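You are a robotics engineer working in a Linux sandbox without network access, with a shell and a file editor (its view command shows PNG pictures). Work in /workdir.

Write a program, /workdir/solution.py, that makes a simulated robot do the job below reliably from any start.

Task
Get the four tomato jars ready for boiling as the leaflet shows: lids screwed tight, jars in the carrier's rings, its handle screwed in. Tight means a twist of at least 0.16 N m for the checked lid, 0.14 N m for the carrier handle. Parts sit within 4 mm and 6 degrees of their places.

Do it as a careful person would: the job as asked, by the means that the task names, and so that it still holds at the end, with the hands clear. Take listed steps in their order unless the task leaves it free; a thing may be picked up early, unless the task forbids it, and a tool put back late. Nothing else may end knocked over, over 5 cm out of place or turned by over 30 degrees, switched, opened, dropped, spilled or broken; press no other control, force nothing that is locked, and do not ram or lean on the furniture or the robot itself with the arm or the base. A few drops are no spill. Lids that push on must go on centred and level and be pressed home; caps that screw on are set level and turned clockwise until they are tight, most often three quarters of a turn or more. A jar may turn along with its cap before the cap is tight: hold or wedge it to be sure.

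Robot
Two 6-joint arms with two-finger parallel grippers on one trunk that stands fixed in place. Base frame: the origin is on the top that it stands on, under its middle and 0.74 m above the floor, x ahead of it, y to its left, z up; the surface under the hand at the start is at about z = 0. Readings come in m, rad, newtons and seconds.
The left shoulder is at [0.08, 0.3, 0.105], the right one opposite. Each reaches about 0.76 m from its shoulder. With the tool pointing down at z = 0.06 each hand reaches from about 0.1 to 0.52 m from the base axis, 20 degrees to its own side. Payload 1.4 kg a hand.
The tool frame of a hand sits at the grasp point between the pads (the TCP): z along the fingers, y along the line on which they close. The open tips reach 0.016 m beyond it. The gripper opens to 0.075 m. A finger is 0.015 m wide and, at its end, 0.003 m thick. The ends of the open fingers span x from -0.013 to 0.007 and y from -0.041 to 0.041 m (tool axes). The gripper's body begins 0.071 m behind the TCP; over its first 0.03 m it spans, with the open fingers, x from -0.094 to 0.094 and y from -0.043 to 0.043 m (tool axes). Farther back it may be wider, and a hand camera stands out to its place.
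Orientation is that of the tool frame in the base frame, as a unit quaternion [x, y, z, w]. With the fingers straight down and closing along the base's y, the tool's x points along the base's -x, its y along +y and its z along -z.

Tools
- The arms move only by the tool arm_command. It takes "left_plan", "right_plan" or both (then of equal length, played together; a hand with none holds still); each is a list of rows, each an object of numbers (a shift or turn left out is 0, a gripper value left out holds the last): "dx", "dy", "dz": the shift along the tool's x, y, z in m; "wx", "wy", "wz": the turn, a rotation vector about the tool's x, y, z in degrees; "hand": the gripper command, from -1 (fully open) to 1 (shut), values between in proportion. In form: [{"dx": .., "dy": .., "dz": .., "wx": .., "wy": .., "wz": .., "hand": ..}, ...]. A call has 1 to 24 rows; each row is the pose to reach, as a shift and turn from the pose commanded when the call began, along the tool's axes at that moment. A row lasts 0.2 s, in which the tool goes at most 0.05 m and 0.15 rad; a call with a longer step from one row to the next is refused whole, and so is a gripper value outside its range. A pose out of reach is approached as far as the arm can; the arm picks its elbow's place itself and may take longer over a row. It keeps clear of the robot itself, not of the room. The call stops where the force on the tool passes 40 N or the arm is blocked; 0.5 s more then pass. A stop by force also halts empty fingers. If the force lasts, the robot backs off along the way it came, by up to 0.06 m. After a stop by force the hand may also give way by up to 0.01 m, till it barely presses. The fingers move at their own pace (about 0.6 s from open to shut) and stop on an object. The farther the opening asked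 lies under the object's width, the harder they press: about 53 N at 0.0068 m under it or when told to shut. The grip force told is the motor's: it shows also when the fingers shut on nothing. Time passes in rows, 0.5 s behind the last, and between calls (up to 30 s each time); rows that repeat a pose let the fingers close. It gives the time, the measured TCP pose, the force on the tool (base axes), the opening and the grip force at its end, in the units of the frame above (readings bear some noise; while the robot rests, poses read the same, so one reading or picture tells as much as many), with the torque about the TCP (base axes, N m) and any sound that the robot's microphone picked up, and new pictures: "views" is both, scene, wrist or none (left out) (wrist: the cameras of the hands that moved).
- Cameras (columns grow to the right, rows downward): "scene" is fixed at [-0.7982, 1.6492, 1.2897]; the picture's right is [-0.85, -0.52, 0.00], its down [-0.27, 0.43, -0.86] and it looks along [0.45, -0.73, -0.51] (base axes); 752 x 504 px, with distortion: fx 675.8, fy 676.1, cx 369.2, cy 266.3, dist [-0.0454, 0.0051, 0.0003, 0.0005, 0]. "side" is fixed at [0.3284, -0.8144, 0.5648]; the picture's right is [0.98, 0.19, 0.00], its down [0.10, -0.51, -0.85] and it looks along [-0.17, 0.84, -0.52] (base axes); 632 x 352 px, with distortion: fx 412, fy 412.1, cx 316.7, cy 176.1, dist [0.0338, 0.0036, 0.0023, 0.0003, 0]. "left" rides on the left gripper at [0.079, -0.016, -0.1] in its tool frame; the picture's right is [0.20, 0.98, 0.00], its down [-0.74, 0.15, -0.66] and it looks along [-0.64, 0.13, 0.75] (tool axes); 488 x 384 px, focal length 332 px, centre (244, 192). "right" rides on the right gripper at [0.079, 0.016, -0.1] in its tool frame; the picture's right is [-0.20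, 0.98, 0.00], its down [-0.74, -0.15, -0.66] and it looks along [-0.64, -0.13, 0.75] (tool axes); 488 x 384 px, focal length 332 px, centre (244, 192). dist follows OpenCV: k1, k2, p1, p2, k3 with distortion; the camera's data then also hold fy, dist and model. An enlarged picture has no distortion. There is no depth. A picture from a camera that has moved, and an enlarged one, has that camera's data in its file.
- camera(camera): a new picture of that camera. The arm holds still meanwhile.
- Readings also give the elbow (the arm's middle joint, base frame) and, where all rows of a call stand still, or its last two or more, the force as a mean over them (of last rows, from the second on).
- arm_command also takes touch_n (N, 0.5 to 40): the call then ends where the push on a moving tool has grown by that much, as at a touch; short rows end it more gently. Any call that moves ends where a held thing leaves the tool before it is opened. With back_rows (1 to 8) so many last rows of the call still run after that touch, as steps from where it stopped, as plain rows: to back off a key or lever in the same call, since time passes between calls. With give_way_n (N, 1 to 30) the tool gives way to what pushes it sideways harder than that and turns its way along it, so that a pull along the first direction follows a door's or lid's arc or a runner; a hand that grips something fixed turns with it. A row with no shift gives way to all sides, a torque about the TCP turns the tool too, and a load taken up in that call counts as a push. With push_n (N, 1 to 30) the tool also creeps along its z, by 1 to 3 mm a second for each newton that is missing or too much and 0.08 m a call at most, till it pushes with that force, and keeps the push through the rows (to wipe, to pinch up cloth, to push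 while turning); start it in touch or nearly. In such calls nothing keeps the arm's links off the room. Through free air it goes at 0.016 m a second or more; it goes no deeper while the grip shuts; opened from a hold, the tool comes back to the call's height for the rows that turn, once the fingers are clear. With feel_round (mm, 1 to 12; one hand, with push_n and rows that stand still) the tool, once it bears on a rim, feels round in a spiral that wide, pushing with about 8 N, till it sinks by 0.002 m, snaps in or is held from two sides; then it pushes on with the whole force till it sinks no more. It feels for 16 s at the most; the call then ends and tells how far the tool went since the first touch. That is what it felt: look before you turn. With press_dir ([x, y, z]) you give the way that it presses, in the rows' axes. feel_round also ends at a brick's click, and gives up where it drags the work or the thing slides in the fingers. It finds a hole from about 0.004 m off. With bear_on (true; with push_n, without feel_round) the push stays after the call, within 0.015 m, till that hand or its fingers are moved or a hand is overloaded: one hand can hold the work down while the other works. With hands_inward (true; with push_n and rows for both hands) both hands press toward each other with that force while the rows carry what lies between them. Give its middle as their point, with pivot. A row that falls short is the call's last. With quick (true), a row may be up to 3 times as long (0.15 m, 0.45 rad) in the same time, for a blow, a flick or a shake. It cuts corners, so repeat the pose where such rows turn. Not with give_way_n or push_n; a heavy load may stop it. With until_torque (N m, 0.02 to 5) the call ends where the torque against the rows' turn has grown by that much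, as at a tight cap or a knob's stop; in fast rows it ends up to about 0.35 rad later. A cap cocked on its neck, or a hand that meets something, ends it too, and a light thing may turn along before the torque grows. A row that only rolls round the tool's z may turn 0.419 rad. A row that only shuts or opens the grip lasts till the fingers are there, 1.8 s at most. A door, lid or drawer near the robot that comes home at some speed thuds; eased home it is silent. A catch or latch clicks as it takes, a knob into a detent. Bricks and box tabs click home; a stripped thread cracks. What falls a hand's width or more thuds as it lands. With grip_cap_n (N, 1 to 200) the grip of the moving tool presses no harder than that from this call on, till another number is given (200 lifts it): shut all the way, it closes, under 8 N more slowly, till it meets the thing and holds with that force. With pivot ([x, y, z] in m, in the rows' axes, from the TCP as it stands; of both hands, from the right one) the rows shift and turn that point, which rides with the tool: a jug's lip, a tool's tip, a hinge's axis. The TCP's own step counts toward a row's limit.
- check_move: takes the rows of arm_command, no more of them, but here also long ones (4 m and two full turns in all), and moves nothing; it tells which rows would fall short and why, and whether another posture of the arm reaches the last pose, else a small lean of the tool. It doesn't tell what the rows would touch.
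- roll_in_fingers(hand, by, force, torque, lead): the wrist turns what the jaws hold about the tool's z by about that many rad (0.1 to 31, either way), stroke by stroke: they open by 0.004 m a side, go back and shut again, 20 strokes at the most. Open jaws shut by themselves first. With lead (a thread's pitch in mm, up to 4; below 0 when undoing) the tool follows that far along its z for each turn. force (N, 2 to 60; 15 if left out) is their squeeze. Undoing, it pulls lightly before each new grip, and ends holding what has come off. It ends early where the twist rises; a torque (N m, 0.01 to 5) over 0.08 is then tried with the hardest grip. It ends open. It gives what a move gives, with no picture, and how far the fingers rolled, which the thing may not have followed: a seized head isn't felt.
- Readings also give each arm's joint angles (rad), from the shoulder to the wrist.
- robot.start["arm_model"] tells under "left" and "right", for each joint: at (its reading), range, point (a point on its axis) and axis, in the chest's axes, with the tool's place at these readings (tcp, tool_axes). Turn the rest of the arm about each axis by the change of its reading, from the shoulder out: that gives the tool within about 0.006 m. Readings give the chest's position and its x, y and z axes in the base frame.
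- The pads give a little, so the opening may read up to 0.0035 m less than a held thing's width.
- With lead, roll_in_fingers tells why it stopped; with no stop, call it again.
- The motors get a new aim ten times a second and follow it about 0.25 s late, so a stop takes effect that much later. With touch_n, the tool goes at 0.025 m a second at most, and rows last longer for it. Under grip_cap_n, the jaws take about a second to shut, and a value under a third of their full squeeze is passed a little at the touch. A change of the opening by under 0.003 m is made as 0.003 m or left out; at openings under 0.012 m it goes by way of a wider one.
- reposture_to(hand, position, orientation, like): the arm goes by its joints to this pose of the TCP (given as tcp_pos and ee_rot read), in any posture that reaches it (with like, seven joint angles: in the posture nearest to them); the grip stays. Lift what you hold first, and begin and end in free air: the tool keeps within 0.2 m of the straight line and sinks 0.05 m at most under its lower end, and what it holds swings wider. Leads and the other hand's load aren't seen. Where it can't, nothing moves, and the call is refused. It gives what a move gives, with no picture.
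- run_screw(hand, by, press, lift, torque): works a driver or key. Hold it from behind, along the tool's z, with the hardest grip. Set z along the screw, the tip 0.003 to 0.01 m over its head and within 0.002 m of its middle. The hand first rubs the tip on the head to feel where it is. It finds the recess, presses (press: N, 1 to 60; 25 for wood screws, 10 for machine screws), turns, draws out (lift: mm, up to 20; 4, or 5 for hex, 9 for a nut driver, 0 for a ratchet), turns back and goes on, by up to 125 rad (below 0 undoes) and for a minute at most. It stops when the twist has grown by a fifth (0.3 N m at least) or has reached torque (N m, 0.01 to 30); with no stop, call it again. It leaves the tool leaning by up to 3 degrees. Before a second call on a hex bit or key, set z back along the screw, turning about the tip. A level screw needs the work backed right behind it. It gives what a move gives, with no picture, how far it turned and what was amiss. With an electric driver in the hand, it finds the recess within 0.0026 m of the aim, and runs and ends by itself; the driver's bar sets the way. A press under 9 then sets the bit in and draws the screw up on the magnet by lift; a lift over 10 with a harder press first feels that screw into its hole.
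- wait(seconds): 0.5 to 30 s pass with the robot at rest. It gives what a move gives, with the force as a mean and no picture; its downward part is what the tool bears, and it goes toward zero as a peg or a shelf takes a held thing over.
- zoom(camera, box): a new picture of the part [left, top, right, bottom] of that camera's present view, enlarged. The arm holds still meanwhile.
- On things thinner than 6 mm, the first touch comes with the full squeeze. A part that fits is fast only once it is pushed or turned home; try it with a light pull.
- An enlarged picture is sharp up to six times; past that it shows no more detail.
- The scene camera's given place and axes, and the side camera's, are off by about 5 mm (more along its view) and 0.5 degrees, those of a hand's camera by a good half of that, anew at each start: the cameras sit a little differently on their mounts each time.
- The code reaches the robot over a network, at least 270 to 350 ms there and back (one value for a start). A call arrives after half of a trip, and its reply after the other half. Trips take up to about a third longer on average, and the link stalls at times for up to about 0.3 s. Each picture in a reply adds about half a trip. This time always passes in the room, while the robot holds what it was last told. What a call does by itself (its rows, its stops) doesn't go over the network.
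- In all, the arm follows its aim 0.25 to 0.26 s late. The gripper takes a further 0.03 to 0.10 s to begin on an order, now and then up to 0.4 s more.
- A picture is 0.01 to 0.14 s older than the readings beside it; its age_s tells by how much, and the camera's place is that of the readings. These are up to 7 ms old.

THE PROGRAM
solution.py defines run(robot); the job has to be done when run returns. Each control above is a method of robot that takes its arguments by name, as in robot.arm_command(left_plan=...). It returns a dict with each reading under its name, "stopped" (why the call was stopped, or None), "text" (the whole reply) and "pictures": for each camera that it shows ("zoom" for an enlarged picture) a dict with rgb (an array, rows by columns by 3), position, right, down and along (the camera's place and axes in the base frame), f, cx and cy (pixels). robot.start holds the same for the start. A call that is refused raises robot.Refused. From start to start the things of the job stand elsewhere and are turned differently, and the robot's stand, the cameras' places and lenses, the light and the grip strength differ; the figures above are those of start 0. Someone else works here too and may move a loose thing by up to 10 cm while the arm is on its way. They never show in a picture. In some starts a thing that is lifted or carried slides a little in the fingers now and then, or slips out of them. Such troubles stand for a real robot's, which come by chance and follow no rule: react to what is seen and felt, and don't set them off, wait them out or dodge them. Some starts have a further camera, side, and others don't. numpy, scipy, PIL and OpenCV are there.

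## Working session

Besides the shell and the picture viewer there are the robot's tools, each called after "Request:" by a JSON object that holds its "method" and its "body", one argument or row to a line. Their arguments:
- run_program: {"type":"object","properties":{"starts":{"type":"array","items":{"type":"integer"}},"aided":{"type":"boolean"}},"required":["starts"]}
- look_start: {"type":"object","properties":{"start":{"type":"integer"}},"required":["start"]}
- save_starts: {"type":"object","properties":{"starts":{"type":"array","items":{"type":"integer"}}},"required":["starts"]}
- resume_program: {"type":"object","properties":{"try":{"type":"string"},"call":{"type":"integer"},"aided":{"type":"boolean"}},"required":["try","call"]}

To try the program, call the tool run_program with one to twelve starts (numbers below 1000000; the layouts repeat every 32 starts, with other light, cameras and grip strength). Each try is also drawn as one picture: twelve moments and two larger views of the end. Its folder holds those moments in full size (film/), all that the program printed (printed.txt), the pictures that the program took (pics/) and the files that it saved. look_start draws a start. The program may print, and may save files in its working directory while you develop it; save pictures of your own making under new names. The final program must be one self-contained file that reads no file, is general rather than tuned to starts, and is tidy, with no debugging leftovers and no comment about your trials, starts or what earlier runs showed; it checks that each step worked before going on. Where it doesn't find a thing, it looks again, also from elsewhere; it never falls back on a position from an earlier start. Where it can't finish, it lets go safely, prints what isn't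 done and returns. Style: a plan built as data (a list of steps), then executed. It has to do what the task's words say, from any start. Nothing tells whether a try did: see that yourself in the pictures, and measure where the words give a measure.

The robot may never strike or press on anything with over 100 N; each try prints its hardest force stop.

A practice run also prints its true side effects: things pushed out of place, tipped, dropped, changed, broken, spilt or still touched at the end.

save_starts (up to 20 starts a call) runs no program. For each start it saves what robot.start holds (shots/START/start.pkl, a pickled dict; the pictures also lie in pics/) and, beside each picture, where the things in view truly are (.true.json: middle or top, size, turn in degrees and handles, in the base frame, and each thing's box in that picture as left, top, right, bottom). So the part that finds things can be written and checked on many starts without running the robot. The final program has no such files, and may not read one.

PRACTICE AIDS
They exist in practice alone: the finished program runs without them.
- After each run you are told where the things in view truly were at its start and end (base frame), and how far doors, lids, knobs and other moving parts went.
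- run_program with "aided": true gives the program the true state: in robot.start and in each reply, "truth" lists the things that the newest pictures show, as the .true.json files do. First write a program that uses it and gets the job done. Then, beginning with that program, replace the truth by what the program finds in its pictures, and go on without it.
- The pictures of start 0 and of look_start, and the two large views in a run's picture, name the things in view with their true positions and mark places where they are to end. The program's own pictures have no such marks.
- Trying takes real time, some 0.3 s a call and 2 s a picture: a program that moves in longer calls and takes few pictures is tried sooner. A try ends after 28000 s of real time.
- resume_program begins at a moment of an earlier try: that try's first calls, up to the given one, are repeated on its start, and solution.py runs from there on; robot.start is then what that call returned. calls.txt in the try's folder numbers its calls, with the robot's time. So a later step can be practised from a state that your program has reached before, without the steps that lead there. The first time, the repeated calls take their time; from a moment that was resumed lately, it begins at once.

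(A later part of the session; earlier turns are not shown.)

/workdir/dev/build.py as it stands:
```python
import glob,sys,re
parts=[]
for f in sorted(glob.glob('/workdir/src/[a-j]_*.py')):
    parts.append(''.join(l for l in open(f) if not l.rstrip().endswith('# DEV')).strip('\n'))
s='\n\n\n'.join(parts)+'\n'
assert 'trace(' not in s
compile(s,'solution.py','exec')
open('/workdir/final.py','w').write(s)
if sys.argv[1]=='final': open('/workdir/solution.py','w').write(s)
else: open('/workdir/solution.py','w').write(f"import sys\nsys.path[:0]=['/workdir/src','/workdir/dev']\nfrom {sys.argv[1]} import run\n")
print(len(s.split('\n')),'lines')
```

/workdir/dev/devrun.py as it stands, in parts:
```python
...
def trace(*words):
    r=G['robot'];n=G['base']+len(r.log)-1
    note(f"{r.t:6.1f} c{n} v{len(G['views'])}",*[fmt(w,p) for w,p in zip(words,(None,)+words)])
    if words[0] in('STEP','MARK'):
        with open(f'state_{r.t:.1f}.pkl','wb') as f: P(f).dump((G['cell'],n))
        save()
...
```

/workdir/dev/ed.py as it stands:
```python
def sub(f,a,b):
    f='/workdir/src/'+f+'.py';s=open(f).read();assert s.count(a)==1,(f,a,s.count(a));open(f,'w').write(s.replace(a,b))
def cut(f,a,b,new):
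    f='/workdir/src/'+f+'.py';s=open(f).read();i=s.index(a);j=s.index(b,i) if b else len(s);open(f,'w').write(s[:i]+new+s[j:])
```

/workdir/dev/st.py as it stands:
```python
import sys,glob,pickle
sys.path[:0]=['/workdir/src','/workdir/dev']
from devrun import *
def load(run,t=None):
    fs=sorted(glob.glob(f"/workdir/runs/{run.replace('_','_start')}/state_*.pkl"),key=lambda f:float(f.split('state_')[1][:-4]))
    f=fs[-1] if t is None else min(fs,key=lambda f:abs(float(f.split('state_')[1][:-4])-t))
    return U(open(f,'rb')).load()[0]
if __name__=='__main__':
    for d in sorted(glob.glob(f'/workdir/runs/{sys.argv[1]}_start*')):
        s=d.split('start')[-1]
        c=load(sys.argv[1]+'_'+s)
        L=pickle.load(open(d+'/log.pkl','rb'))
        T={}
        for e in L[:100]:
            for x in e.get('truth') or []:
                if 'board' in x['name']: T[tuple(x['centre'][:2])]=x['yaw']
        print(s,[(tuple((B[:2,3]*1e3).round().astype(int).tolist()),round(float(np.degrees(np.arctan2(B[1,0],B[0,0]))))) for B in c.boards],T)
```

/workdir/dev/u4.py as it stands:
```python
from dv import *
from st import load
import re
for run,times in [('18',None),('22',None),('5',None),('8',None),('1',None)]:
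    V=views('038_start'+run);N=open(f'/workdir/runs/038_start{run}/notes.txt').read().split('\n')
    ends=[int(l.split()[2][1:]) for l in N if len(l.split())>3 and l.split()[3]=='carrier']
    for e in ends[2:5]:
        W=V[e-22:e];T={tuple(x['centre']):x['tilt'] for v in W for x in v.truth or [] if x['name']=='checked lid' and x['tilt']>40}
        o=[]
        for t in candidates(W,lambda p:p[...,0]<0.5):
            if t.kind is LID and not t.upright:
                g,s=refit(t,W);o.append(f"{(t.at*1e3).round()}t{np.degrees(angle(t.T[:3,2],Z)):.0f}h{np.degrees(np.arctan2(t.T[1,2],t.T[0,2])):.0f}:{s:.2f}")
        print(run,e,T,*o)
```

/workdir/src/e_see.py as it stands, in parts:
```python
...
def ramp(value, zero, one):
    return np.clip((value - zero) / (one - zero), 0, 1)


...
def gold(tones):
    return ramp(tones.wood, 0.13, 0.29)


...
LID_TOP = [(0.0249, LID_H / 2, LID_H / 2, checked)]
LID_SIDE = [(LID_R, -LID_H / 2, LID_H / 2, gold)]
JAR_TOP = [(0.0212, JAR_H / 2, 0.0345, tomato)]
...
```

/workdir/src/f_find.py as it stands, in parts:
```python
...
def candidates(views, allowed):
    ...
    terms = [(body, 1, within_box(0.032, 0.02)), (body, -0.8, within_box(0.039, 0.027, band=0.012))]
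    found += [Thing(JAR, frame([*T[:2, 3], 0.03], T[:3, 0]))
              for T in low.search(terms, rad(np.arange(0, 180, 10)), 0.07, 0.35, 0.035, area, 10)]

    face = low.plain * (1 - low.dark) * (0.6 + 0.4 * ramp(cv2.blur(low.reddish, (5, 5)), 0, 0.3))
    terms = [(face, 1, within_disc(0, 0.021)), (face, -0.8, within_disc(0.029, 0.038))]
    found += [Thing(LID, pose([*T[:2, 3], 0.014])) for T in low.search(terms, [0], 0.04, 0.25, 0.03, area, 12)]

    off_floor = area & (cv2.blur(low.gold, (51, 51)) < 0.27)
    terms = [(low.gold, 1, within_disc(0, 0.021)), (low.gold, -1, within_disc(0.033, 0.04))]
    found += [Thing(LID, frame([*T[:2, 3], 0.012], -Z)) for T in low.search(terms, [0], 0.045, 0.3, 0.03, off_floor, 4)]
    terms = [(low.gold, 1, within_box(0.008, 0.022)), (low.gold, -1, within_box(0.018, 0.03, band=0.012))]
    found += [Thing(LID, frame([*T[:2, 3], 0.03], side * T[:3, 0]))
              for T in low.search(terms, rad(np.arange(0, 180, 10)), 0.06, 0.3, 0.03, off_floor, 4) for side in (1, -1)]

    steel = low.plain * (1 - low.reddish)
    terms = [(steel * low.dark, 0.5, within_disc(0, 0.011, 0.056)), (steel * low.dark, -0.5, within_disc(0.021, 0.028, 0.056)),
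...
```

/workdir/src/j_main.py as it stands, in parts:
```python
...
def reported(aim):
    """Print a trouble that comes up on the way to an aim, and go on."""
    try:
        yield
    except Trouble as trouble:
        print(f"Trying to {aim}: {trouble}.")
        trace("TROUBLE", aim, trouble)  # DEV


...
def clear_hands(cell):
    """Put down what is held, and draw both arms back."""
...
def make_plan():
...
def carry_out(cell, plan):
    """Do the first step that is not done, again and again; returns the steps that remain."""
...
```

```bash
cd /workdir/dev && python3 - <<'E'
from ed import *
sub('e_see',"ramp(tones.wood, 0.13, 0.29)","ramp(tones.wood, 0.11, 0.24)")
sub('e_see',"LID_SIDE = [(LID_R, -LID_H / 2, LID_H / 2, gold)]","LID_SIDE = [(LID_R, -LID_H / 2, 0.003, gold)]")
sub('f_find',"off_floor = area & (cv2.blur(low.gold, (51, 51)) < 0.27)","off_floor = area & (ndimage.maximum_filter(cv2.blur(low.gold, (51, 51)), 21) < 0.27)")
E
time python3 u4.py
```

```text
18 184 {(0.234, 0.008, 0.006): 180} [234.   7.   5.]t175h9:0.43 [209. 678.  14.]t170h125:0.00 [212. 686.  27.]t74h80:0.32 [211. 686.  22.]t109h-101:0.00 [ 447. -144.   38.]t77h-2:0.00 [ 459. -141.   34.]t71h163:0.00 [234.   8.  11.]t21h125:0.00 [234.   7.   8.]t159h-53:0.42 [109. 693.  24.]t57h85:0.51 [109. 690.  22.]t123h-95:0.00
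18 259 {(0.234, 0.008, 0.006): 180, (0.317, 0.029, 0.011): 169} [317.  28.   9.]t167h108:0.87 [234.   8.   9.]t175h71:0.43 [209. 680.  11.]t165h69:0.00 [316.  28.  12.]t18h138:0.00 [317.  28.  10.]t159h-46:0.73 [209. 687.  27.]t74h80:0.26 [209. 684.  26.]t106h-100:0.00 [ 447. -144.   38.]t75h0:0.00 [ 466. -142.   30.]t54h162:0.00 [234.   8.  11.]t20h123:0.00 [234.   7.   9.]t159h-52:0.43
18 344 {(0.234, 0.008, 0.006): 180, (0.317, 0.029, 0.011): 169} [317.  28.  10.]t167h109:0.88 [234.   7.   8.]t167h-15:0.45 [209. 678.  12.]t164h96:0.00 [316.  28.  13.]t19h139:0.00 [317.  28.  10.]t159h-45:0.73 [211. 690.  22.]t73h83:0.32 [211. 686.  22.]t107h-98:0.00 [234.   8.  11.]t20h126:0.00 [234.   7.   9.]t160h-50:0.43 [112. 694.  24.]t60h84:0.48 [112. 691.  23.]t120h-96:0.00
22 189 {(0.217, -0.267, 0.016): 180} [ 218. -267.   12.]t178h-57:0.52 [ 216. -258.   33.]t52h103:0.00 [ 217. -260.   31.]t127h-78:0.43 [ 398. -318.   29.]t57h139:0.00 [ 380. -301.   41.]t68h-50:0.00
22 268 {(0.217, -0.267, 0.016): 180} [ 218. -267.   12.]t178h-68:0.54 [ 216. -257.   34.]t59h104:0.00 [ 217. -259.   33.]t121h-76:0.38
22 317 {(0.217, -0.267, 0.016): 180} [ 218. -267.   12.]t178h-82:0.53 [ 216. -258.   32.]t51h99:0.00 [ 216. -259.   33.]t122h-80:0.40
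5 142 {} [202. 682.  24.]t152h-91:0.34 [198. 688.  25.]t72h79:0.25 [197. 686.  23.]t108h-100:0.00 [109. 689.  27.]t55h87:0.25 [109. 686.  25.]t125h-93:0.00 [ 415. -216.   39.]t89h136:0.00 [ 418. -218.   38.]t89h-44:0.00
5 199 {(0.353, -0.006, 0.026): 85} [368.  -8.   5.]t141h125:0.32 [353.  -6.  24.]t90h146:0.00 [355.  -7.  25.]t90h-34:0.43 [197. 689.  22.]t71h80:0.36 [197. 688.  18.]t111h-100:0.00 [100. 681.  34.]t52h86:0.28 [106. 668.  43.]t128h-95:0.00 [ 421. -221.   34.]t79h139:0.00 [ 427. -226.   31.]t115h-37:0.00
5 271 {(0.365, -0.002, 0.006): 180} [365.  -4.   9.]t173h174:0.64 [201. 691.  21.]t74h84:0.36 [200. 689.  20.]t106h-96:0.00 [365.  -3.  11.]t15h135:0.00 [365.  -4.   9.]t165h-42:0.55 [113. 694.  22.]t59h84:0.45 [117. 681.  30.]t125h-93:0.00 [ 432. -229.   23.]t39h145:0.00 [ 431. -229.   25.]t132h-27:0.00
8 185 {(0.472, -0.083, 0.016): 180} [474. -83.  12.]t176h-75:0.85 [241. 683.  24.]t154h-87:0.18 [473. -83.  17.]t143h12:0.64 [471. -83.  20.]t36h-169:0.00 [233. 680.  38.]t79h79:0.21 [232. 677.  37.]t101h-100:0.00 [ 359. -218.   23.]t44h137:0.00 [ 346. -205.   29.]t75h-56:0.00
8 264 {(0.472, -0.083, 0.016): 180} [473. -84.  12.]t176h-72:0.84 [244. 687.  20.]t155h-88:0.18 [472. -83.  17.]t144h13:0.62 [471. -83.  19.]t37h-169:0.00 [237. 676.  34.]t65h82:0.37 [239. 685.  29.]t97h-98:0.00 [113. 697.  21.]t55h88:0.57 [118. 685.  29.]t126h-92:0.00
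8 332 {(0.472, -0.083, 0.016): 180} [474. -84.  12.]t176h-70:0.83 [240. 679.  28.]t154h-93:0.19 [473. -83.  17.]t142h11:0.63 [472. -83.  17.]t37h-175:0.00 [232. 679.  39.]t79h79:0.19 [231. 677.  38.]t101h-100:0.00
1 165 {} [232. 672.  33.]t153h-89:0.30 [234. 684.  28.]t75h83:0.19 [233. 679.  30.]t104h-97:0.00 [425. -32.  24.]t134h10:0.00 [424. -33.  25.]t37h-164:0.00
1 203 {} [232. 673.  32.]t152h-83:0.18 [234. 682.  32.]t77h83:0.21 [233. 680.  31.]t103h-96:0.00
1 265 {} [231. 672.  33.]t151h-82:0.19 [233. 683.  29.]t74h82:0.19 [233. 680.  29.]t106h-98:0.00
real	0m51.003s
user	0m49.819s
sys	0m1.381s
```

```bash
cd /workdir/runs && for s in 18 22 5 8; do echo == $s; grep -E "STEP|DROP|TROUBLE" 038_start$s/notes.txt | cut -c1-130 | tail -n 16; done; cat ../dev/rec.py
```

```text
== 18
1002.5 c462 v156 STEP set lid 1 on its jar
1054.1 c485 v162 DROP l[258.9   3.2 134.2] F[ 3.6 -5.9  2.3] M0.06 w75.0 g0
1054.1 c485 v162 TROUBLE set lid 1 on its jar TEST drop of lid
1354.8 c638 v231 STEP set lid 1 on its jar
1397.2 c661 v237 DROP l[338.9  61.7 160.6] F[-4.8  2.8 -3.2] M0.06 w74.6 g0
1397.2 c661 v237 TROUBLE set lid 1 on its jar TEST drop of lid
1664.5 c802 v302 STEP set lid 1 on its jar
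1739.3 c841 v312 STEP set lid 2 on its jar
1807.3 c879 v322 STEP set lid 3 on its jar
1807.3 c879 v322 TROUBLE set lid 3 on its jar did not find a loose lid
2089.1 c1025 v388 STEP set lid 3 on its jar
2089.1 c1025 v388 TROUBLE set lid 3 on its jar did not find a loose lid
2416.6 c1187 v461 STEP set lid 3 on its jar
2416.6 c1187 v461 TROUBLE set lid 3 on its jar did not find a loose lid
2757.1 c1352 v534 STEP set lid 3 on its jar
2757.1 c1352 v534 TROUBLE set lid 3 on its jar did not find a loose lid
== 22
 663.2 c332 v125 STEP stand jar 3 in its ring
 728.1 c367 v134 STEP stand jar 4 in its ring
 791.1 c399 v143 STEP set lid 1 on its jar
 864.8 c439 v153 STEP set lid 2 on its jar
 928.6 c475 v162 STEP set lid 3 on its jar
 967.3 c493 v167 DROP r[ 267.  -218.7  139.4] F[-3.9 -2.3 -2.2] M-0.05 w75.1 g0
 967.3 c493 v167 TROUBLE set lid 3 on its jar TEST drop of lid
1258.9 c643 v235 STEP set lid 3 on its jar
1331.3 c679 v246 STEP set lid 4 on its jar
1331.3 c679 v246 TROUBLE set lid 4 on its jar did not find a loose lid
1522.4 c778 v290 STEP set lid 4 on its jar
1544.9 c788 v295 TROUBLE set lid 4 on its jar the lid is no longer where it was
1832.2 c935 v361 STEP set lid 4 on its jar
1832.2 c935 v361 TROUBLE set lid 4 on its jar did not find a loose lid
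2129.9 c1084 v428 STEP set lid 4 on its jar
2129.9 c1084 v428 TROUBLE set lid 4 on its jar did not find a loose lid
== 5
 683.0 c320 v116 STEP stand jar 2 in its ring
 711.7 c334 v120 DROP l[166.4  90.4 157.3] F[-2.7  3.4 -3.2] M0.04 w74.9 g0
 711.7 c334 v120 TROUBLE stand jar 2 in its ring TEST drop of jar
 816.7 c389 v144 STEP stand jar 2 in its ring
 879.0 c423 v154 STEP stand jar 3 in its ring
 935.0 c455 v163 STEP stand jar 4 in its ring
 994.6 c486 v172 STEP set lid 1 on its jar
1043.9 c511 v177 DROP l[400.   92.  160.8] F[ 2.8 -1.9  0.8] M-0.03 w74.6 g0
1043.9 c511 v177 TROUBLE set lid 1 on its jar TEST drop of lid
1330.8 c659 v244 STEP set lid 1 on its jar
1367.8 c677 v249 DROP l[399.6  91.7 163.1] F[ 3.6 -2.7  1.4] M0.04 w74.9 g0
1367.8 c677 v249 TROUBLE set lid 1 on its jar TEST drop of lid
1640.6 c819 v314 STEP set lid 1 on its jar
1688.2 c840 v322 TROUBLE set lid 1 on its jar the fingers met something on their way to the lid
1965.1 c986 v388 STEP set lid 1 on its jar
2001.2 c1001 v393 TROUBLE set lid 1 on its jar the fingers met something on their way to the lid
== 8
 577.9 c291 v103 TROUBLE stand jar 4 in its ring TEST drop of jar
 691.2 c350 v130 STEP stand jar 4 in its ring
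 762.6 c386 v140 STEP set lid 1 on its jar
 829.5 c421 v149 STEP set lid 2 on its jar
 909.3 c461 v158 STEP set lid 3 on its jar
 954.6 c482 v163 DROP r[403.7 -57.4 142.9] F[-2.4 -1.8 -1.7] M-0.05 w74.5 g0
 954.6 c482 v163 TROUBLE set lid 3 on its jar TEST drop of lid
1270.5 c640 v233 STEP set lid 3 on its jar
1339.8 c677 v242 STEP set lid 4 on its jar
1339.8 c677 v242 TROUBLE set lid 4 on its jar did not find a loose lid
1640.4 c829 v310 STEP set lid 4 on its jar
1640.4 c829 v310 TROUBLE set lid 4 on its jar did not find a loose lid
1938.1 c980 v378 STEP set lid 4 on its jar
1938.1 c980 v378 TROUBLE set lid 4 on its jar did not find a loose lid
2236.3 c1130 v446 STEP set lid 4 on its jar
2236.3 c1130 v446 TROUBLE set lid 4 on its jar did not find a loose lid
"""Development only: a robot wrapper that logs every call."""
import pickle,time,sys,builtins
class Rec:
    def __init__(s,robot):
        s._r=robot;s.start=robot.start;s.Refused=robot.Refused;s.log=[];s.tag='';s.truth=robot.start.get('truth');s.t=0
        s._add('start',{},robot.start,0)
    def _add(s,name,k,r,wall):
        e={a:b for a,b in r.items() if a!='pictures'}
        e['pictures']={c:{a:b for a,b in p.items() if a!='rgb'} for c,p in r.get('pictures',{}).items()}
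        e.update(name=name,args=k,wall=wall,tag=s.tag,n=len(s.log));s.log.append(e)
        if r.get('truth'): s.truth=r['truth']
        s.t=r.get('time_s',s.t)
    def __getattr__(s,name):
        def f(**k):
            t=time.time()
            try: r=getattr(s._r,name)(**k)
            except s.Refused as e:
                s._add(name,k,{'refused':str(e)},0);raise
            s._add(name,k,r,time.time()-t);return r
        return f
    def save(s): pickle.dump(s.log,open('log.pkl','wb'))
_f=None
def note(*a,**k):
    global _f
    if _f is None: _f=open('notes.txt','w',buffering=1)
    print(*a,file=_f,**k)
```

```bash
cd /workdir/dev && python3 - <<'E'
from ed import *
sub('f_find',"off_floor = area & (ndimage.maximum_filter(cv2.blur(low.gold, (51, 51)), 21) < 0.27)",
"""# An overturned lid is as golden as the floor beyond the table's edge.
    off_floor = area & (ndimage.maximum_filter(ndimage.uniform_filter(low.gold, 51, mode="nearest"), 21) < 0.27)""")
E
time python3 u4.py | cut -c1-330
```

```text
18 184 {(0.234, 0.008, 0.006): 180} [234.   7.   5.]t175h9:0.43 [ 447. -144.   38.]t77h-2:0.00 [ 459. -141.   34.]t71h163:0.00 [234.   8.  11.]t21h125:0.00 [234.   7.   8.]t159h-53:0.42
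18 259 {(0.234, 0.008, 0.006): 180, (0.317, 0.029, 0.011): 169} [317.  28.   9.]t167h108:0.87 [234.   8.   9.]t175h71:0.43 [316.  28.  12.]t18h138:0.00 [317.  28.  10.]t159h-46:0.73 [ 447. -144.   38.]t75h0:0.00 [ 466. -142.   30.]t54h162:0.00 [234.   8.  11.]t20h123:0.00 [234.   7.   9.]t159h-52:0.43
18 344 {(0.234, 0.008, 0.006): 180, (0.317, 0.029, 0.011): 169} [317.  28.  10.]t167h109:0.88 [234.   7.   8.]t167h-15:0.45 [316.  28.  13.]t19h139:0.00 [317.  28.  10.]t159h-45:0.73 [234.   8.  11.]t20h126:0.00 [234.   7.   9.]t160h-50:0.43
22 189 {(0.217, -0.267, 0.016): 180} [ 218. -267.   12.]t178h-57:0.52 [ 216. -258.   33.]t52h103:0.00 [ 217. -260.   31.]t127h-78:0.43 [ 398. -318.   29.]t57h139:0.00 [ 380. -301.   41.]t68h-50:0.00
22 268 {(0.217, -0.267, 0.016): 180} [ 218. -267.   12.]t178h-68:0.54 [ 216. -257.   34.]t59h104:0.00 [ 217. -259.   33.]t121h-76:0.38
22 317 {(0.217, -0.267, 0.016): 180} [ 218. -267.   12.]t178h-82:0.53 [ 216. -258.   32.]t51h99:0.00 [ 216. -259.   33.]t122h-80:0.40
5 142 {} [ 415. -216.   39.]t89h136:0.00 [ 418. -218.   38.]t89h-44:0.00
5 199 {(0.353, -0.006, 0.026): 85} [368.  -8.   5.]t141h125:0.32 [353.  -6.  24.]t90h146:0.00 [355.  -7.  25.]t90h-34:0.43 [ 421. -221.   34.]t79h139:0.00 [ 427. -226.   31.]t115h-37:0.00
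5 271 {(0.365, -0.002, 0.006): 180} [365.  -4.   9.]t173h174:0.64 [365.  -3.  11.]t15h135:0.00 [365.  -4.   9.]t165h-42:0.55 [ 432. -229.   23.]t39h145:0.00 [ 431. -229.   25.]t132h-27:0.00
8 185 {(0.472, -0.083, 0.016): 180} [474. -83.  12.]t176h-75:0.85 [473. -83.  17.]t143h12:0.64 [471. -83.  20.]t36h-169:0.00 [ 359. -218.   23.]t44h137:0.00 [ 346. -205.   29.]t75h-56:0.00
8 264 {(0.472, -0.083, 0.016): 180} [473. -84.  12.]t176h-72:0.84 [472. -83.  17.]t144h13:0.62 [471. -83.  19.]t37h-169:0.00
8 332 {(0.472, -0.083, 0.016): 180} [474. -84.  12.]t176h-70:0.83 [473. -83.  17.]t142h11:0.63 [472. -83.  17.]t37h-175:0.00
1 165 {} [425. -32.  24.]t134h10:0.00 [424. -33.  25.]t37h-164:0.00
1 203 {}
1 265 {}
real	0m50.396s
user	0m49.143s
sys	0m1.236s
```

```bash
cd /workdir/dev && python3 - <<'E'
from ed import *
sub('j_main','''    """Print a trouble that comes up on the way to an aim, and go on."""''','''    """Print a trouble, or a fit that has nothing to go by, on the way to an aim, and go on."""''')
sub('j_main',"except Trouble as trouble:","except (Trouble, ValueError) as trouble:")
E
cat > x13.py <<'E'
"""test harness: only sets parts"""
from devrun import *
@runner
def run(cell):
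    j_main.TRIES=4
    plan=[s for s in make_plan() if s.act in(map_table,seat_jar,set_lid)]
    remaining=carry_out(cell,plan);trace('MARK');clear_hands(cell)
    print("Not done from: "+remaining[0].name if remaining else "All done.")
E
python3 build.py x13; sed -n '678,682p' ../runs/038_start22/calls.txt | cut -c1-150
```

```text
2331 lines
678 1331.3 s arm_command
679 1331.6 s zoom
680 1332.9 s arm_command
681 1334.6 s arm_command
682 1339.0 s arm_command
```

Request:
{"method": "resume_program", "body": {
  "try": "038_start22",
  "call": 679,
  "aided": true
}}

```text
start 22: the program ran to its end; ended at 1950 s after 264 calls; force stops 0; side effects: none; picture: runs/039_start22/film.png
truly, at the start (base frame, m): jar carrier middle [0.262, 0.027, 0.016], turned 15.0 degrees; tomato jar middle [0.297, 0.333, 0.051], turned 129.0 degrees; tomato jar middle [0.208, 0.373, 0.051], turned -175.0 degrees; tomato jar middle [0.422, 0.324, 0.051], turned 0.0 degrees; tomato jar middle [0.382, 0.208, 0.051], turned -36.0 degrees; checked lid middle [0.404, -0.326, 0.016], turned 176.0 degrees; checked lid middle [0.221, -0.253, 0.016], turned -116.0 degrees; checked lid middle [0.195, -0.168, 0.016], turned -2.0 degrees; checked lid middle [0.415, -0.169, 0.016], turned -13.0 degrees; carrier handle middle [0.382, -0.259, 0.024], turned 1.0 degrees; jar board middle [0.335, 0.277, 0.005], turned -90.0 degrees; lid board middle [0.311, -0.243, 0.011], turned -90.0 degrees; trivet base middle [0.575, 0.367, 0.011], turned -90.0 degrees; preserves leaflet middle [0.59, 0.01, 0.133], turned -91.0 degrees
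truly, at the end (base frame, m): jar carrier middle [0.262, 0.027, 0.016], turned 15.0 degrees; tomato jar middle [0.232, -0.022, 0.05], turned -111.0 degrees; tomato jar middle [0.211, 0.056, 0.05], turned 66.0 degrees; tomato jar middle [0.289, 0.078, 0.05], turned -105.0 degrees; tomato jar middle [0.311, -0.004, 0.05], turned -110.0 degrees; checked lid middle [0.289, 0.078, 0.091], turned -174.0 degrees; checked lid middle [0.211, 0.056, 0.091], turned 8.0 degrees; checked lid middle [0.311, -0.004, 0.091], turned 79.0 degrees; checked lid middle [0.232, -0.022, 0.091], turned 85.0 degrees; carrier handle middle [0.382, -0.253, 0.024], turned 85.0 degrees; jar board middle [0.335, 0.277, 0.005], turned -90.0 degrees; lid board middle [0.311, -0.243, 0.011], turned -90.0 degrees
Trying to set lid 4 on its jar: did not find a loose lid.
Trying to set lid 4 on its jar: found no way to bring the lid to its place.
All done.
t 1950 cpu 121
```

```bash
cd /workdir/runs && cut -c1-210 039_start22/notes.txt
```

```text
from /workdir/runs/038_start22/state_1331.3.pkl 1331.6
1331.6 c679 v0 STEP set lid 4 on its jar
1331.6 c679 v0 TROUBLE set lid 4 on its jar did not find a loose lid
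1421.7 c729 v22 carrier [-2.3 -0.4 -0. ]
1421.7 c729 v22 found handle[ 383 -252   23] t88 h-180 err[ 1.5  1.2 -1. ] tt88 ty85 0.73
1432.6 c733 v24 inspect lid[ 218 -266   13] t177 h-92 err[ 0.9  0.7 -2.7] tt180 ty-11 2 2 0.8
1432.6 c733 v24 found lid[ 218 -266   13] t177 h-92 err[ 0.9  0.7 -2.7] tt180 ty-11 0.55
1432.6 c733 v24 STEP set lid 4 on its jar
1439.4 c737 v26 inspect jar[212  56  52] t0 h172 err[0.8 1.3 2.2] tt0 ty65 2 1 0.35
1443.5 c739 v27 inspect jar[212  56  52] t0 h-162 err[0.9 1.2 2.3] tt0 ty65 3 2 0.52
1443.5 c739 v27 again jar[212  56  52] t0 h-162 err[0.9 1.2 2.3] tt0 ty65
1462.8 c743 v29 inspect lid[ 217 -267   14] t178 h-58 err[-0.3 -0.3 -1.5] tt180 ty-11 2 2 0.8
1462.8 c743 v29 plan lid[ 217 -267   14] t178 h-58 err[-0.3 -0.3 -1.5] tt180 ty-11 6.67 right 13 [395 255  37] [-173  982   70]
1479.2 c746 v30 last look lid[ 217 -267   14] t178 h-58 err[-0.3 -0.3 -1.5] tt180 ty-11 False
1493.1 c750 v32 inspect lid[ 215 -265   16] t178 h141 err[-1.6  2.4 -0.5] tt180 ty-11 2 2 0.75
1493.1 c750 v32 plan lid[ 215 -265   16] t178 h141 err[-1.6  2.4 -0.5] tt180 ty-11 6.66 right 13 [370 255  37] [-173  982   70]
1504.6 c752 v33 last look lid[ 215 -265   16] t178 h141 err[-1.6  2.4 -0.5] tt180 ty-11 False
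1509.6 c755 v33 at grip r[ 216.8 -270.2   31.7] F[ 0.2 -0.3  0.4] M0.02 w70.0 g0 off[ 0.3  0.4 -0.4] 0.3deg
1511.4 c756 v33 closed r[ 217.2 -270.    31.7] F[-1.7  0.1  1. ] M0.03 w51.3 g59
1522.2 c760 v34 in hand lid[369 253  96] t86 h101 err[ 3.1  3.4 -0.4] tt85 ty-168 True [0.7 0.  1.3 0.  0.3 0. ]
1528.6 c765 v34 hover r[373.4 237.2  55.9] F[3.8 7.6 0.1] M-0.09 w51.3 g58 off[ 0.3 -0.   0.3] 0.3deg
1535.9 c767 v34 down r[372.6 242.2  37.8] F[-2.3 -3.7  5.7] M0.03 w51.0 g57 off[-0.6  4.9 -3.8] 2.2deg True lid[369 253  96] t86 h101 err[ 1.1 -2.6 58.6] tt87 ty-167
1552.5 c775 v36 inspect lid[359 288  19] t89 h91 err[ 1.7 -2.   3.5] tt180 ty-174 2 1 0.32
1564.5 c779 v37 inspect lid[358 292  13] t92 h94 err[ 1.1  2.2 -3.2] tt180 ty-174 3 3 0.46
1564.5 c779 v37 plan lid[358 292  13] t92 h94 err[ 1.1  2.2 -3.2] tt180 ty-174 inf left 0 None
1564.5 c779 v37 TROUBLE set lid 4 on its jar found no way to bring the lid to its place
1659.4 c830 v59 carrier [-2.3 -0.4 -0. ]
1659.4 c830 v59 found lid[359 292  13] t178 h17 err[ 1.7  2.3 -3.3] tt180 ty-174 0.86
1659.4 c830 v59 found handle[ 383 -252   23] t88 h-180 err[ 1.4  1.2 -0.9] tt88 ty85 0.75
1659.4 c830 v59 STEP set lid 4 on its jar
1675.0 c835 v61 inspect jar[212  57  52] t0 h124 err[1.1 1.6 2.4] tt0 ty65 2 2 0.61
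1675.0 c835 v61 again jar[212  57  52] t0 h124 err[1.1 1.6 2.4] tt0 ty65
1681.9 c839 v63 inspect lid[358 294  15] t177 h59 err[ 0.8  3.7 -1. ] tt180 ty-174 2 2 0.78
1681.9 c839 v63 plan lid[358 294  15] t177 h59 err[ 0.8  3.7 -1. ] tt180 ty-174 6.9 left 13 [320 230  37] [ 499 -864   70]
1698.0 c841 v64 last look lid[358 294  15] t177 h59 err[ 0.8  3.7 -1. ] tt180 ty-174 False
1715.3 c845 v66 inspect lid[357 291  17] t178 h-103 err[-0.2  1.1  0.9] tt180 ty-174 2 1 0.34
1718.2 c847 v67 inspect lid[357 291  16] t178 h-126 err[-0.4  1.2  0.5] tt180 ty-174 3 2 0.53
1718.2 c847 v67 plan lid[357 291  16] t178 h-126 err[-0.4  1.2  0.5] tt180 ty-174 6.81 left 13 [420 255  37] [ 173 -982   70]
1739.2 c850 v68 last look lid[358 291  16] t179 h-98 err[0.9 1.4 0.3] tt180 ty-174 True
1746.5 c855 v68 at grip l[354.1 287.5  32.7] F[-2.   1.9  0.6] M0.01 w70.0 g0 off[-0.3  0.4 -0.4] 0.4deg
1748.3 c856 v68 closed l[354.7 287.7  32.5] F[ 0.4 -1.1  0.8] M0.02 w50.7 g58
1755.3 c859 v69 in hand lid[420 254 144] t88 h-82 err[ 2.1  1.  -0.4] tt89 ty-172 True [2.  0.  2.4 0.  1.4 0. ]
1766.9 c868 v69 hover l[416.1 273.1  55.5] F[2.2 0.9 0.3] M-0.03 w50.7 g58 off[-0.6 -0.6 -0.7] 0.3deg
1774.2 c870 v69 down l[416.  271.6  40.3] F[-0.5  0.3  6. ] M0.00 w50.7 g58 off[-0.7 -2.2 -2. ] 1.1deg True lid[420 254 144] t88 h-82 err[  2.1  -0.  107.6] tt86 ty-174
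1782.9 c876 v71 inspect lid[416 252  35] t93 h-79 err[ 1.5  0.6 -1.6] tt90 ty-170 2 2 0.75
1782.9 c876 v71 plan lid[416 252  35] t93 h-79 err[ 1.5  0.6 -1.6] tt90 ty-170 4.9 right 8 [370 130   6] [   0    0 1000]
1804.5 c880 v72 last look lid[416 252  35] t93 h-79 err[ 1.5  0.6 -1.6] tt90 ty-170 False
1830.4 c886 v74 inspect lid[416 251  36] t93 h-79 err[ 1.5  0.5 -1.3] tt90 ty-170 2 2 0.75
1830.4 c886 v74 plan lid[416 251  36] t93 h-79 err[ 1.5  0.5 -1.3] tt90 ty-170 4.88 right 8 [370 130   6] [   0    0 1000]
1853.5 c890 v75 last look lid[416 251  36] t93 h-79 err[ 1.5  0.5 -1.3] tt90 ty-170 False
1861.3 c895 v75 at grip r[419.4 235.2  39.8] F[-5.5 -6.8 -0.9] M0.01 w70.0 g0 off[ 0.4  0.5 -0.4] 0.2deg
1863.1 c896 v75 closed r[419.9 235.8  40.6] F[-1.5 -1.9  0. ] M-0.02 w52.0 g58
1873.1 c900 v76 checks
1873.1 c900 v76 in hand lid[370 130 125] t3 h-76 err[ 2.9 -0.5 -0.1] tt3 ty-14 True [ 0.3  0.  -1.8  0.   3.2  0. ]
1883.8 c908 v76 hover r[371.6 126.1  38. ] F[1.3 0.8 1.2] M-0.02 w52.0 g58 off[-0.5 -0.2  0.2] 0.4deg
1891.3 c910 v76 down r[371.1 127.4  22.2] F[-0.9 -2.3  5.9] M0.02 w52.0 g59 off[-1.   1.2 -1.6] 0.8deg True lid[370 130 125] t3 h-76 err[80.9 52.5 33.9] tt0 ty-174
1907.1 c917 v78 inspect lid[370 132   4] t2 h28 err[ 1.3  1.6 -1.8] tt0 ty-14 2 2 0.8
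1907.1 c917 v78 plan lid[370 132   4] t2 h28 err[ 1.3  1.6 -1.8] tt0 ty-14 0.99 left 0 None
1910.3 c919 v79 last look lid[371 133   5] t2 h29 err[ 1.8  3.2 -0.7] tt0 ty-14 True
1914.3 c921 v79 at grip l[368.2 131.3  17.9] F[-3.2  1.4 -0.6] M0.02 w69.7 g0 off[-0.4 -0.5  0. ] 0.5deg
1915.6 c922 v79 closed l[368.5 131.7  17.6] F[-4.1  1.4 -0.3] M-0.02 w52.0 g48
1920.5 c925 v80 checks
1920.5 c925 v80 in hand lid[211  55 132] t2 h-143 err[ 0.3  0.8 -0.3] tt2 ty8 True [-0.3  0.   0.4  0.  -1.7  0. ]
1920.5 c925 v80 base jar[212  57  50] t0 h0 err[1.1 1.6 0. ] tt0 ty65 False
1927.8 c931 v80 hover l[210.5  55.1 112. ] F[ 2.2 -2.7  2. ] M0.02 w52.0 g48 off[-0.1  0.5  2. ] 0.1deg
1935.2 c934 v81 checks
1935.2 c934 v81 in hand lid[210  57  90] t1 h149 err[ 0.4  1.4 -0.6] tt1 ty8 True [ 0.1  0.  -0.   0.  -0.6  0. ]
1935.2 c934 v81 down l[209.4  55.3 102.6] F[ 1.4 -2.4 12.2] M0.01 w52.0 g48 off[-1.2  0.6 -0.4] 0.7deg lid[210  57  90] t1 h149 err[ 0.4  1.4 -0.6] tt1 ty8 -0.02
1943.3 c940 v83 inspect lid[212  58  89] t2 h154 err[ 1.3  1.9 -2.4] tt0 ty8 2 2 0.8
1943.3 c940 v83 confirm lid[212  58  89] t2 h154 err[ 1.3  1.9 -2.4] tt0 ty8 True True [ 0.2  1.3 -2.4]
1943.3 c940 v83 MARK
```

Request:
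{"method": "resume_program", "body": {
  "try": "038_start18",
  "call": 879,
  "aided": true
}}

```text
start 18: the program ran to its end; ended at 3456 s after 709 calls; force stops 0; side effects: none; picture: runs/040_start18/film.png
truly, at the start (base frame, m): jar carrier middle [0.282, 0.135, 0.016], turned -168.0 degrees; tomato jar middle [0.224, 0.417, 0.051], turned -19.0 degrees; tomato jar middle [0.249, 0.314, 0.051], turned 152.0 degrees; tomato jar middle [0.42, 0.446, 0.051], turned 8.0 degrees; tomato jar middle [0.425, 0.322, 0.051], turned -114.0 degrees; checked lid middle [0.247, -0.092, 0.016], turned -90.0 degrees; checked lid middle [0.189, -0.183, 0.013], turned -25.0 degrees; checked lid middle [0.337, -0.092, 0.016], turned -50.0 degrees; checked lid middle [0.472, -0.145, 0.013], turned -96.0 degrees; carrier handle middle [0.439, -0.227, 0.019], turned -6.0 degrees; jar board middle [0.323, 0.4, 0.005], turned -78.0 degrees; lid board middle [0.332, -0.142, 0.011], turned -90.0 degrees; preserves leaflet middle [0.595, 0.127, 0.133], turned -90.0 degrees; trivet base middle [0.575, 0.467, 0.011], turned -90.0 degrees
truly, at the end (base frame, m): jar carrier middle [0.282, 0.135, 0.016], turned -168.0 degrees; tomato jar middle [0.251, 0.088, 0.05], turned 152.0 degrees; tomato jar middle [0.329, 0.106, 0.05], turned 2.0 degrees; tomato jar middle [0.312, 0.184, 0.05], turned -16.0 degrees; tomato jar middle [0.236, 0.167, 0.05], turned -94.0 degrees; checked lid middle [0.236, 0.167, 0.091], turned -51.0 degrees; checked lid middle [0.329, 0.106, 0.091], turned -55.0 degrees; checked lid middle [0.312, 0.184, 0.091], turned 21.0 degrees; checked lid middle [0.251, 0.088, 0.091], turned -74.0 degrees; carrier handle middle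 [0.439, -0.222, 0.019], turned 64.0 degrees; jar board middle [0.323, 0.399, 0.005], turned -78.0 degrees; lid board middle [0.334, -0.137, 0.011], turned -91.0 degrees
Trying to set lid 3 on its jar: did not find a loose lid.
Trying to set lid 3 on its jar: found no way to bring the lid to its place.
Trying to set lid 3 on its jar: the right arm has no room for the lid.
Trying to put the lid down: the right arm has no room for the lid.
Trying to set lid 4 on its jar: found no way to bring the lid to its place.
Trying to set lid 4 on its jar: found no way to bring the lid to its place.
All done.
t 3456 cpu 316
```

Request:
{"method": "resume_program", "body": {
  "try": "038_start8",
  "call": 677,
  "aided": true
}}

```text
start 8: the program ran to its end; ended at 2154 s after 358 calls; force stops 0; side effects: none; picture: runs/041_start8/film.png
truly, at the start (base frame, m): jar carrier middle [0.328, 0.134, 0.016], turned -86.0 degrees; tomato jar middle [0.252, 0.469, 0.051], turned -118.0 degrees; tomato jar middle [0.206, 0.357, 0.051], turned 138.0 degrees; tomato jar middle [0.384, 0.386, 0.051], turned 58.0 degrees; tomato jar middle [0.351, 0.288, 0.051], turned -145.0 degrees; checked lid middle [0.363, -0.22, 0.015], turned -111.0 degrees; checked lid middle [0.151, -0.105, 0.006], turned -136.0 degrees; checked lid middle [0.426, -0.023, 0.016], turned 87.0 degrees; checked lid middle [0.46, -0.186, 0.016], turned 101.0 degrees; carrier handle middle [0.334, -0.01, 0.024], turned 79.0 degrees; jar board middle [0.3, 0.363, 0.005], turned -97.0 degrees; lid board middle [0.346, -0.116, 0.011], turned -86.0 degrees; preserves leaflet middle [0.595, 0.127, 0.133], turned -90.0 degrees; trivet base middle [0.575, 0.467, 0.011], turned -90.0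 degrees
truly, at the end (base frame, m): jar carrier middle [0.328, 0.134, 0.016], turned -86.0 degrees; tomato jar middle [0.285, 0.17, 0.05], turned -92.0 degrees; tomato jar middle [0.365, 0.175, 0.05], turned -148.0 degrees; tomato jar middle [0.29, 0.09, 0.05], turned -1.0 degrees; tomato jar middle [0.373, 0.097, 0.05], turned -176.0 degrees; checked lid middle [0.29, 0.09, 0.091], turned -6.0 degrees; checked lid middle [0.365, 0.175, 0.091], turned -84.0 degrees; checked lid middle [0.373, 0.097, 0.091], turned 102.0 degrees; checked lid middle [0.458, -0.107, 0.021], turned -49.0 degrees; carrier handle middle [0.328, -0.009, 0.024], turned 161.0 degrees; jar board middle [0.3, 0.363, 0.005], turned -97.0 degrees; lid board middle [0.346, -0.116, 0.011], turned -86.0 degrees
Trying to set lid 4 on its jar: did not find a loose lid.
Trying to set lid 4 on its jar: found no way to bring the lid to its place.
Trying to set lid 4 on its jar: found no way to bring the lid to its place.
Trying to set lid 4 on its jar: found no way to bring the lid to its place.
Not done from: set lid 4 on its jar
t 2153 cpu 152
```

Request:
{"method": "resume_program", "body": {
  "try": "038_start5",
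  "call": 819,
  "aided": true
}}

```text
start 5: the program ran to its end; ended at 2554 s after 394 calls; force stops 0; side effects: none; picture: runs/042_start5/film.png
truly, at the start (base frame, m): jar carrier middle [0.35, 0.117, 0.016], turned -69.0 degrees; tomato jar middle [0.215, 0.48, 0.051], turned 96.0 degrees; tomato jar middle [0.236, 0.305, 0.051], turned -85.0 degrees; tomato jar middle [0.343, 0.442, 0.051], turned 93.0 degrees; tomato jar middle [0.345, 0.362, 0.051], turned 75.0 degrees; checked lid middle [0.244, -0.075, 0.016], turned -92.0 degrees; checked lid middle [0.272, -0.216, 0.016], turned -100.0 degrees; checked lid middle [0.362, -0.089, 0.016], turned 59.0 degrees; checked lid middle [0.433, -0.228, 0.014], turned -59.0 degrees; carrier handle middle [0.449, -0.125, 0.02], turned -40.0 degrees; jar board middle [0.337, 0.39, 0.005], turned -86.0 degrees; lid board middle [0.327, -0.128, 0.011], turned -92.0 degrees; preserves leaflet middle [0.595, 0.127, 0.133], turned -90.0 degrees; trivet base middle [0.575, 0.467, 0.011], turned -90.0 degrees; press pan middle [0.2, 0.127, -0.194], turned -90.0 degrees; stave board middle [0.215, 0.417, -0.252], turned -90.0 degrees
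truly, at the end (base frame, m): 
Trying to set lid 1 on its jar: the fingers did not close on the lid as they should.
Trying to set lid 3 on its jar: found no way to bring the lid to its place.
Trying to set lid 3 on its jar: found no way to bring the lid to its place.
Trying to set lid 3 on its jar: found no way to bring the lid to its place.
Trying to set lid 3 on its jar: found no way to bring the lid to its place.
Not done from: set lid 3 on its jar
t 2554 cpu 230
```

```bash
cd /workdir/runs && grep -E "plan|TROUBLE|down|found lid|inspect lid|in hand" 041_start8/notes.txt | cut -c1-170; echo; grep -E "plan|TROUBLE|down|found lid|closed" 042_start5/notes.txt | cut -c1-170
```

```text
1340.1 c677 v0 TROUBLE set lid 4 on its jar did not find a loose lid
1434.5 c728 v22 found lid[473 -83  12] t176 h-74 err[ 1.5 -0.5 -3.7] tt180 ty168 0.84
1463.5 c740 v28 inspect lid[473 -85  14] t176 h-49 err[ 1.  -1.6 -1.8] tt180 ty168 2 2 0.78
1463.5 c740 v28 plan lid[473 -85  14] t176 h-49 err[ 1.  -1.6 -1.8] tt180 ty168 7.87 right 12 [ 320 -169   37] [-499  864   70]
1504.4 c751 v30 in hand lid[ 321 -169  115] t87 h121 err[-0.7  0.6  0.5] tt85 ty27 False [-0.  0.  0.  0.  0.  0.]
1518.6 c758 v30 down r[ 324.2 -178.9   47.3] F[-1.7 -1.6  5. ] M0.04 w51.1 g54 off[-0.8  1.9 -0.9] 2.0deg True lid[ 321 -169  115] t87 h121 err[ 0.3 -1.4 78.5] tt85 ty25
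1533.2 c765 v32 inspect lid[ 307 -135   13] t96 h124 err[-0.2 -0.8 -2.5] tt180 ty45 2 2 0.47
1533.2 c765 v32 plan lid[ 307 -135   13] t96 h124 err[-0.2 -0.8 -2.5] tt180 ty45 inf left 0 None
1533.2 c765 v32 TROUBLE set lid 4 on its jar found no way to bring the lid to its place
1624.3 c815 v54 found lid[ 307 -134   12] t178 h-39 err[ 0.2 -0.2 -3.9] tt180 ty45 0.94
1653.8 c829 v61 inspect lid[ 306 -135   14] t178 h-51 err[-0.6 -0.8 -1.8] tt180 ty45 2 2 0.8
1653.8 c829 v61 plan lid[ 306 -135   14] t178 h-51 err[-0.6 -0.8 -1.8] tt180 ty45 6.71 right 13 [245 -94  37] [-499  864   70]
1683.1 c835 v64 inspect lid[ 306 -133   15] t178 h139 err[-1.4  0.6 -0.6] tt180 ty45 2 2 0.74
1683.1 c835 v64 plan lid[ 306 -133   15] t178 h139 err[-1.4  0.6 -0.6] tt180 ty45 6.91 left 13 [ 270 -144   37] [ 173 -982   70]
1728.0 c849 v66 in hand lid[ 271 -148  159] t83 h-78 err[ 1.6 -3.2 -1.1] tt88 ty-167 True [ 6.5  0.   3.5  0.  -4.   0. ]
1729.8 c851 v67 in hand lid[ 269 -146  159] t87 h-78 err[ 0.3 -4.9 -1.8] tt91 ty-169 True [0.1 0.  0.7 0.  1.3 0. ]
1747.0 c860 v67 down l[ 269.  -128.3   45.9] F[-1.9  4.2  5.9] M0.08 w50.8 g54 off[ 2.6 -4.9 -3.2] 1.1deg True lid[ 269 -146  159] t87 h-78 err[  0.3  -1.9 122.2] tt90 ty
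1772.0 c870 v69 inspect lid[ 275 -174   13] t96 h-84 err[-0.9 -0.7 -3.2] tt180 ty146 2 2 0.37
1772.0 c870 v69 plan lid[ 275 -174   13] t96 h-84 err[-0.9 -0.7 -3.2] tt180 ty146 inf left 0 None
1772.0 c870 v69 TROUBLE set lid 4 on its jar found no way to bring the lid to its place
1866.5 c921 v91 found lid[ 275 -174   13] t179 h-64 err[-0.7 -0.6 -3.4] tt180 ty146 0.76
1898.4 c936 v98 inspect lid[ 275 -174   14] t178 h-37 err[-1.2 -1.2 -1.6] tt180 ty146 2 2 0.8
1898.4 c936 v98 plan lid[ 275 -174   14] t178 h-37 err[-1.2 -1.2 -1.6] tt180 ty146 6.99 right 13 [ 370 -169   37] [173 982  70]
1935.6 c942 v101 inspect lid[ 274 -173   16] t179 h97 err[-1.9 -0.1 -0.4] tt180 ty146 2 2 0.75
1935.6 c942 v101 plan lid[ 274 -173   16] t179 h97 err[-1.9 -0.1 -0.4] tt180 ty146 6.79 right 13 [ 445 -144   37] [173 982  70]
1964.9 c951 v103 in hand lid[ 444 -141  168] t84 h82 err[ 1.4  3.6 -0.3] tt85 ty-6 True [ 1.7  0.   3.5  0.  -1.6  0. ]
1984.4 c962 v103 down r[ 441.3 -162.    39.8] F[-1.  -1.5  4.8] M0.03 w50.8 g55 off[-0.1  2.1 -2.8] 1.4deg True lid[ 444 -141  168] t84 h82 err[  0.4   4.6 131.7] tt86 ty
1993.6 c968 v105 inspect lid[ 457 -108   19] t86 h72 err[-0.9 -1.2 -1.6] tt164 ty-49 2 2 0.5
1993.6 c968 v105 plan lid[ 457 -108   19] t86 h72 err[-0.9 -1.2 -1.6] tt164 ty-49 7.54 right 11 [ 445 -144   37] [-173  982   70]
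2035.0 c974 v108 inspect lid[ 457 -106   18] t95 h75 err[-0.6  0.8 -3.5] tt164 ty-49 2 1 0.33
2036.9 c976 v109 inspect lid[ 458 -106   17] t86 h37 err[ 0.1  1.3 -3.7] tt164 ty-49 3 2 0.52
2036.9 c976 v109 plan lid[ 458 -106   17] t86 h37 err[ 0.1  1.3 -3.7] tt164 ty-49 inf left 0 None
2036.9 c976 v109 TROUBLE set lid 4 on its jar found no way to bring the lid to its place
2128.1 c1026 v131 found lid[ 460 -107   16] t170 h-170 err[ 1.7  0.4 -5.2] tt164 ty-49 0.86

1660.1 c828 v4 plan lid[313   4   5] t2 h46 err[ 1.3 -1.  -0.9] tt0 ty-79 1.6 left 0 None
1679.5 c835 v7 plan lid[312   4   5] t1 h-64 err[-0.3 -1.4 -0.6] tt0 ty-79 1.55 left 0 None
1694.2 c841 v8 closed l[315.    3.6  17.1] F[ 2.5 -2.8  3. ] M-0.01 w56.1 g55
1695.8 c842 v8 TROUBLE set lid 1 on its jar the fingers did not close on the lid as they should
1787.8 c893 v30 found lid[313   0  10] t3 h166 err[ 0.6 -0.9  3.6] tt0 ty-81 0.82
1787.8 c893 v30 found lid[ 274 -218   14] t2 h-169 err[ 2.  -1.6 -2.3] tt0 ty-100 0.82
1787.8 c893 v30 found lid[ 435 -230   13] t18 h-70 err[ 1.9 -1.9 -1.3] tt19 ty-59 0.67
1787.8 c893 v30 found lid[366  -2  10] t172 h-178 err[ 0.6 -2.1  3.8] tt180 ty89 0.65
1831.5 c901 v34 plan lid[ 435 -230   13] t19 h-71 err[ 1.7 -1.7 -0.7] tt19 ty-59 2.68 right 5 None
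1841.2 c908 v35 closed r[ 432.1 -228.    28.8] F[4.7 2.1 3.2] M0.00 w52.1 g46
1865.4 c924 v38 down r[402.1  90.2 106. ] F[-5.7 -6.1  1.2] M-0.03 w52.1 g46 off[0.9 1.4 6.8] 0.9deg lid[404  93  97] t1 h-137 err[39.1 93.5 91.3] tt180 ty89 1.12
1880.0 c933 v39 down r[403.1  89.5 103.6] F[ 2.1  3.1 11.9] M-0.02 w52.1 g46 off[0.4 1.7 4.4] 0.8deg lid[406  94  90] t3 h63 err[41.5 93.8 84.1] tt180 ty89 0.05
1941.4 c949 v46 plan lid[ 272 -219   16] t1 h76 err[ 0.3 -3.1 -0.5] tt0 ty-100 1.27 right 2 None
1956.5 c957 v47 closed r[ 273.3 -217.5   28. ] F[1.4 0.  1.6] M0.00 w52.5 g47
1977.8 c970 v49 down r[325.9  65.1 102.1] F[-0.7 -2.4  4.7] M0.01 w52.5 g47 off[-1.4  1.9 -0.4] 1.0deg lid[326  66  90] t0 h-77 err[13.7 64.9 84.5] tt0 ty-81 -0.09
2038.4 c985 v55 plan lid[314   0   4] t1 h30 err[ 1.6 -0.7 -2.1] tt0 ty-81 inf left 0 None
2038.4 c985 v55 TROUBLE set lid 3 on its jar found no way to bring the lid to its place
2128.0 c1035 v77 found lid[313   0   9] t3 h168 err[ 0.7 -0.7  3.1] tt0 ty-81 0.83
2128.0 c1035 v77 found lid[366  -2  10] t172 h-179 err[ 0.6 -1.9  3.6] tt180 ty89 0.61
2180.1 c1044 v81 plan lid[314   0   4] t1 h48 err[ 2.2 -0.7 -2.4] tt0 ty-81 inf left 0 None
2180.1 c1044 v81 TROUBLE set lid 3 on its jar found no way to bring the lid to its place
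2269.5 c1094 v103 found lid[312   0  10] t3 h177 err[ 0.4 -0.7  3.5] tt0 ty-81 0.83
2269.5 c1094 v103 found lid[365  -2  10] t172 h-176 err[ 0.4 -1.9  3.9] tt180 ty89 0.64
2317.3 c1103 v107 plan lid[314   1   5] t2 h38 err[ 2.  -0.2 -0.8] tt0 ty-81 inf left 0 None
2317.3 c1103 v107 TROUBLE set lid 3 on its jar found no way to bring the lid to its place
2406.8 c1153 v129 found lid[313   0   9] t4 h161 err[ 0.7 -0.8  3. ] tt0 ty-81 0.84
2406.8 c1153 v129 found lid[366  -2   9] t172 h180 err[ 0.8 -2.   3.4] tt180 ty89 0.63
2456.6 c1162 v133 plan lid[314   0   4] t1 h19 err[ 2.1 -0.6 -2.4] tt0 ty-81 inf left 0 None
2456.6 c1162 v133 TROUBLE set lid 3 on its jar found no way to bring the lid to its place
2545.2 c1212 v155 found lid[313   0  10] t3 h165 err[ 0.6 -0.6  3.7] tt0 ty-81 0.82
2545.2 c1212 v155 found lid[365  -2  10] t172 h174 err[ 0.5 -1.8  4.3] tt180 ty89 0.62
```

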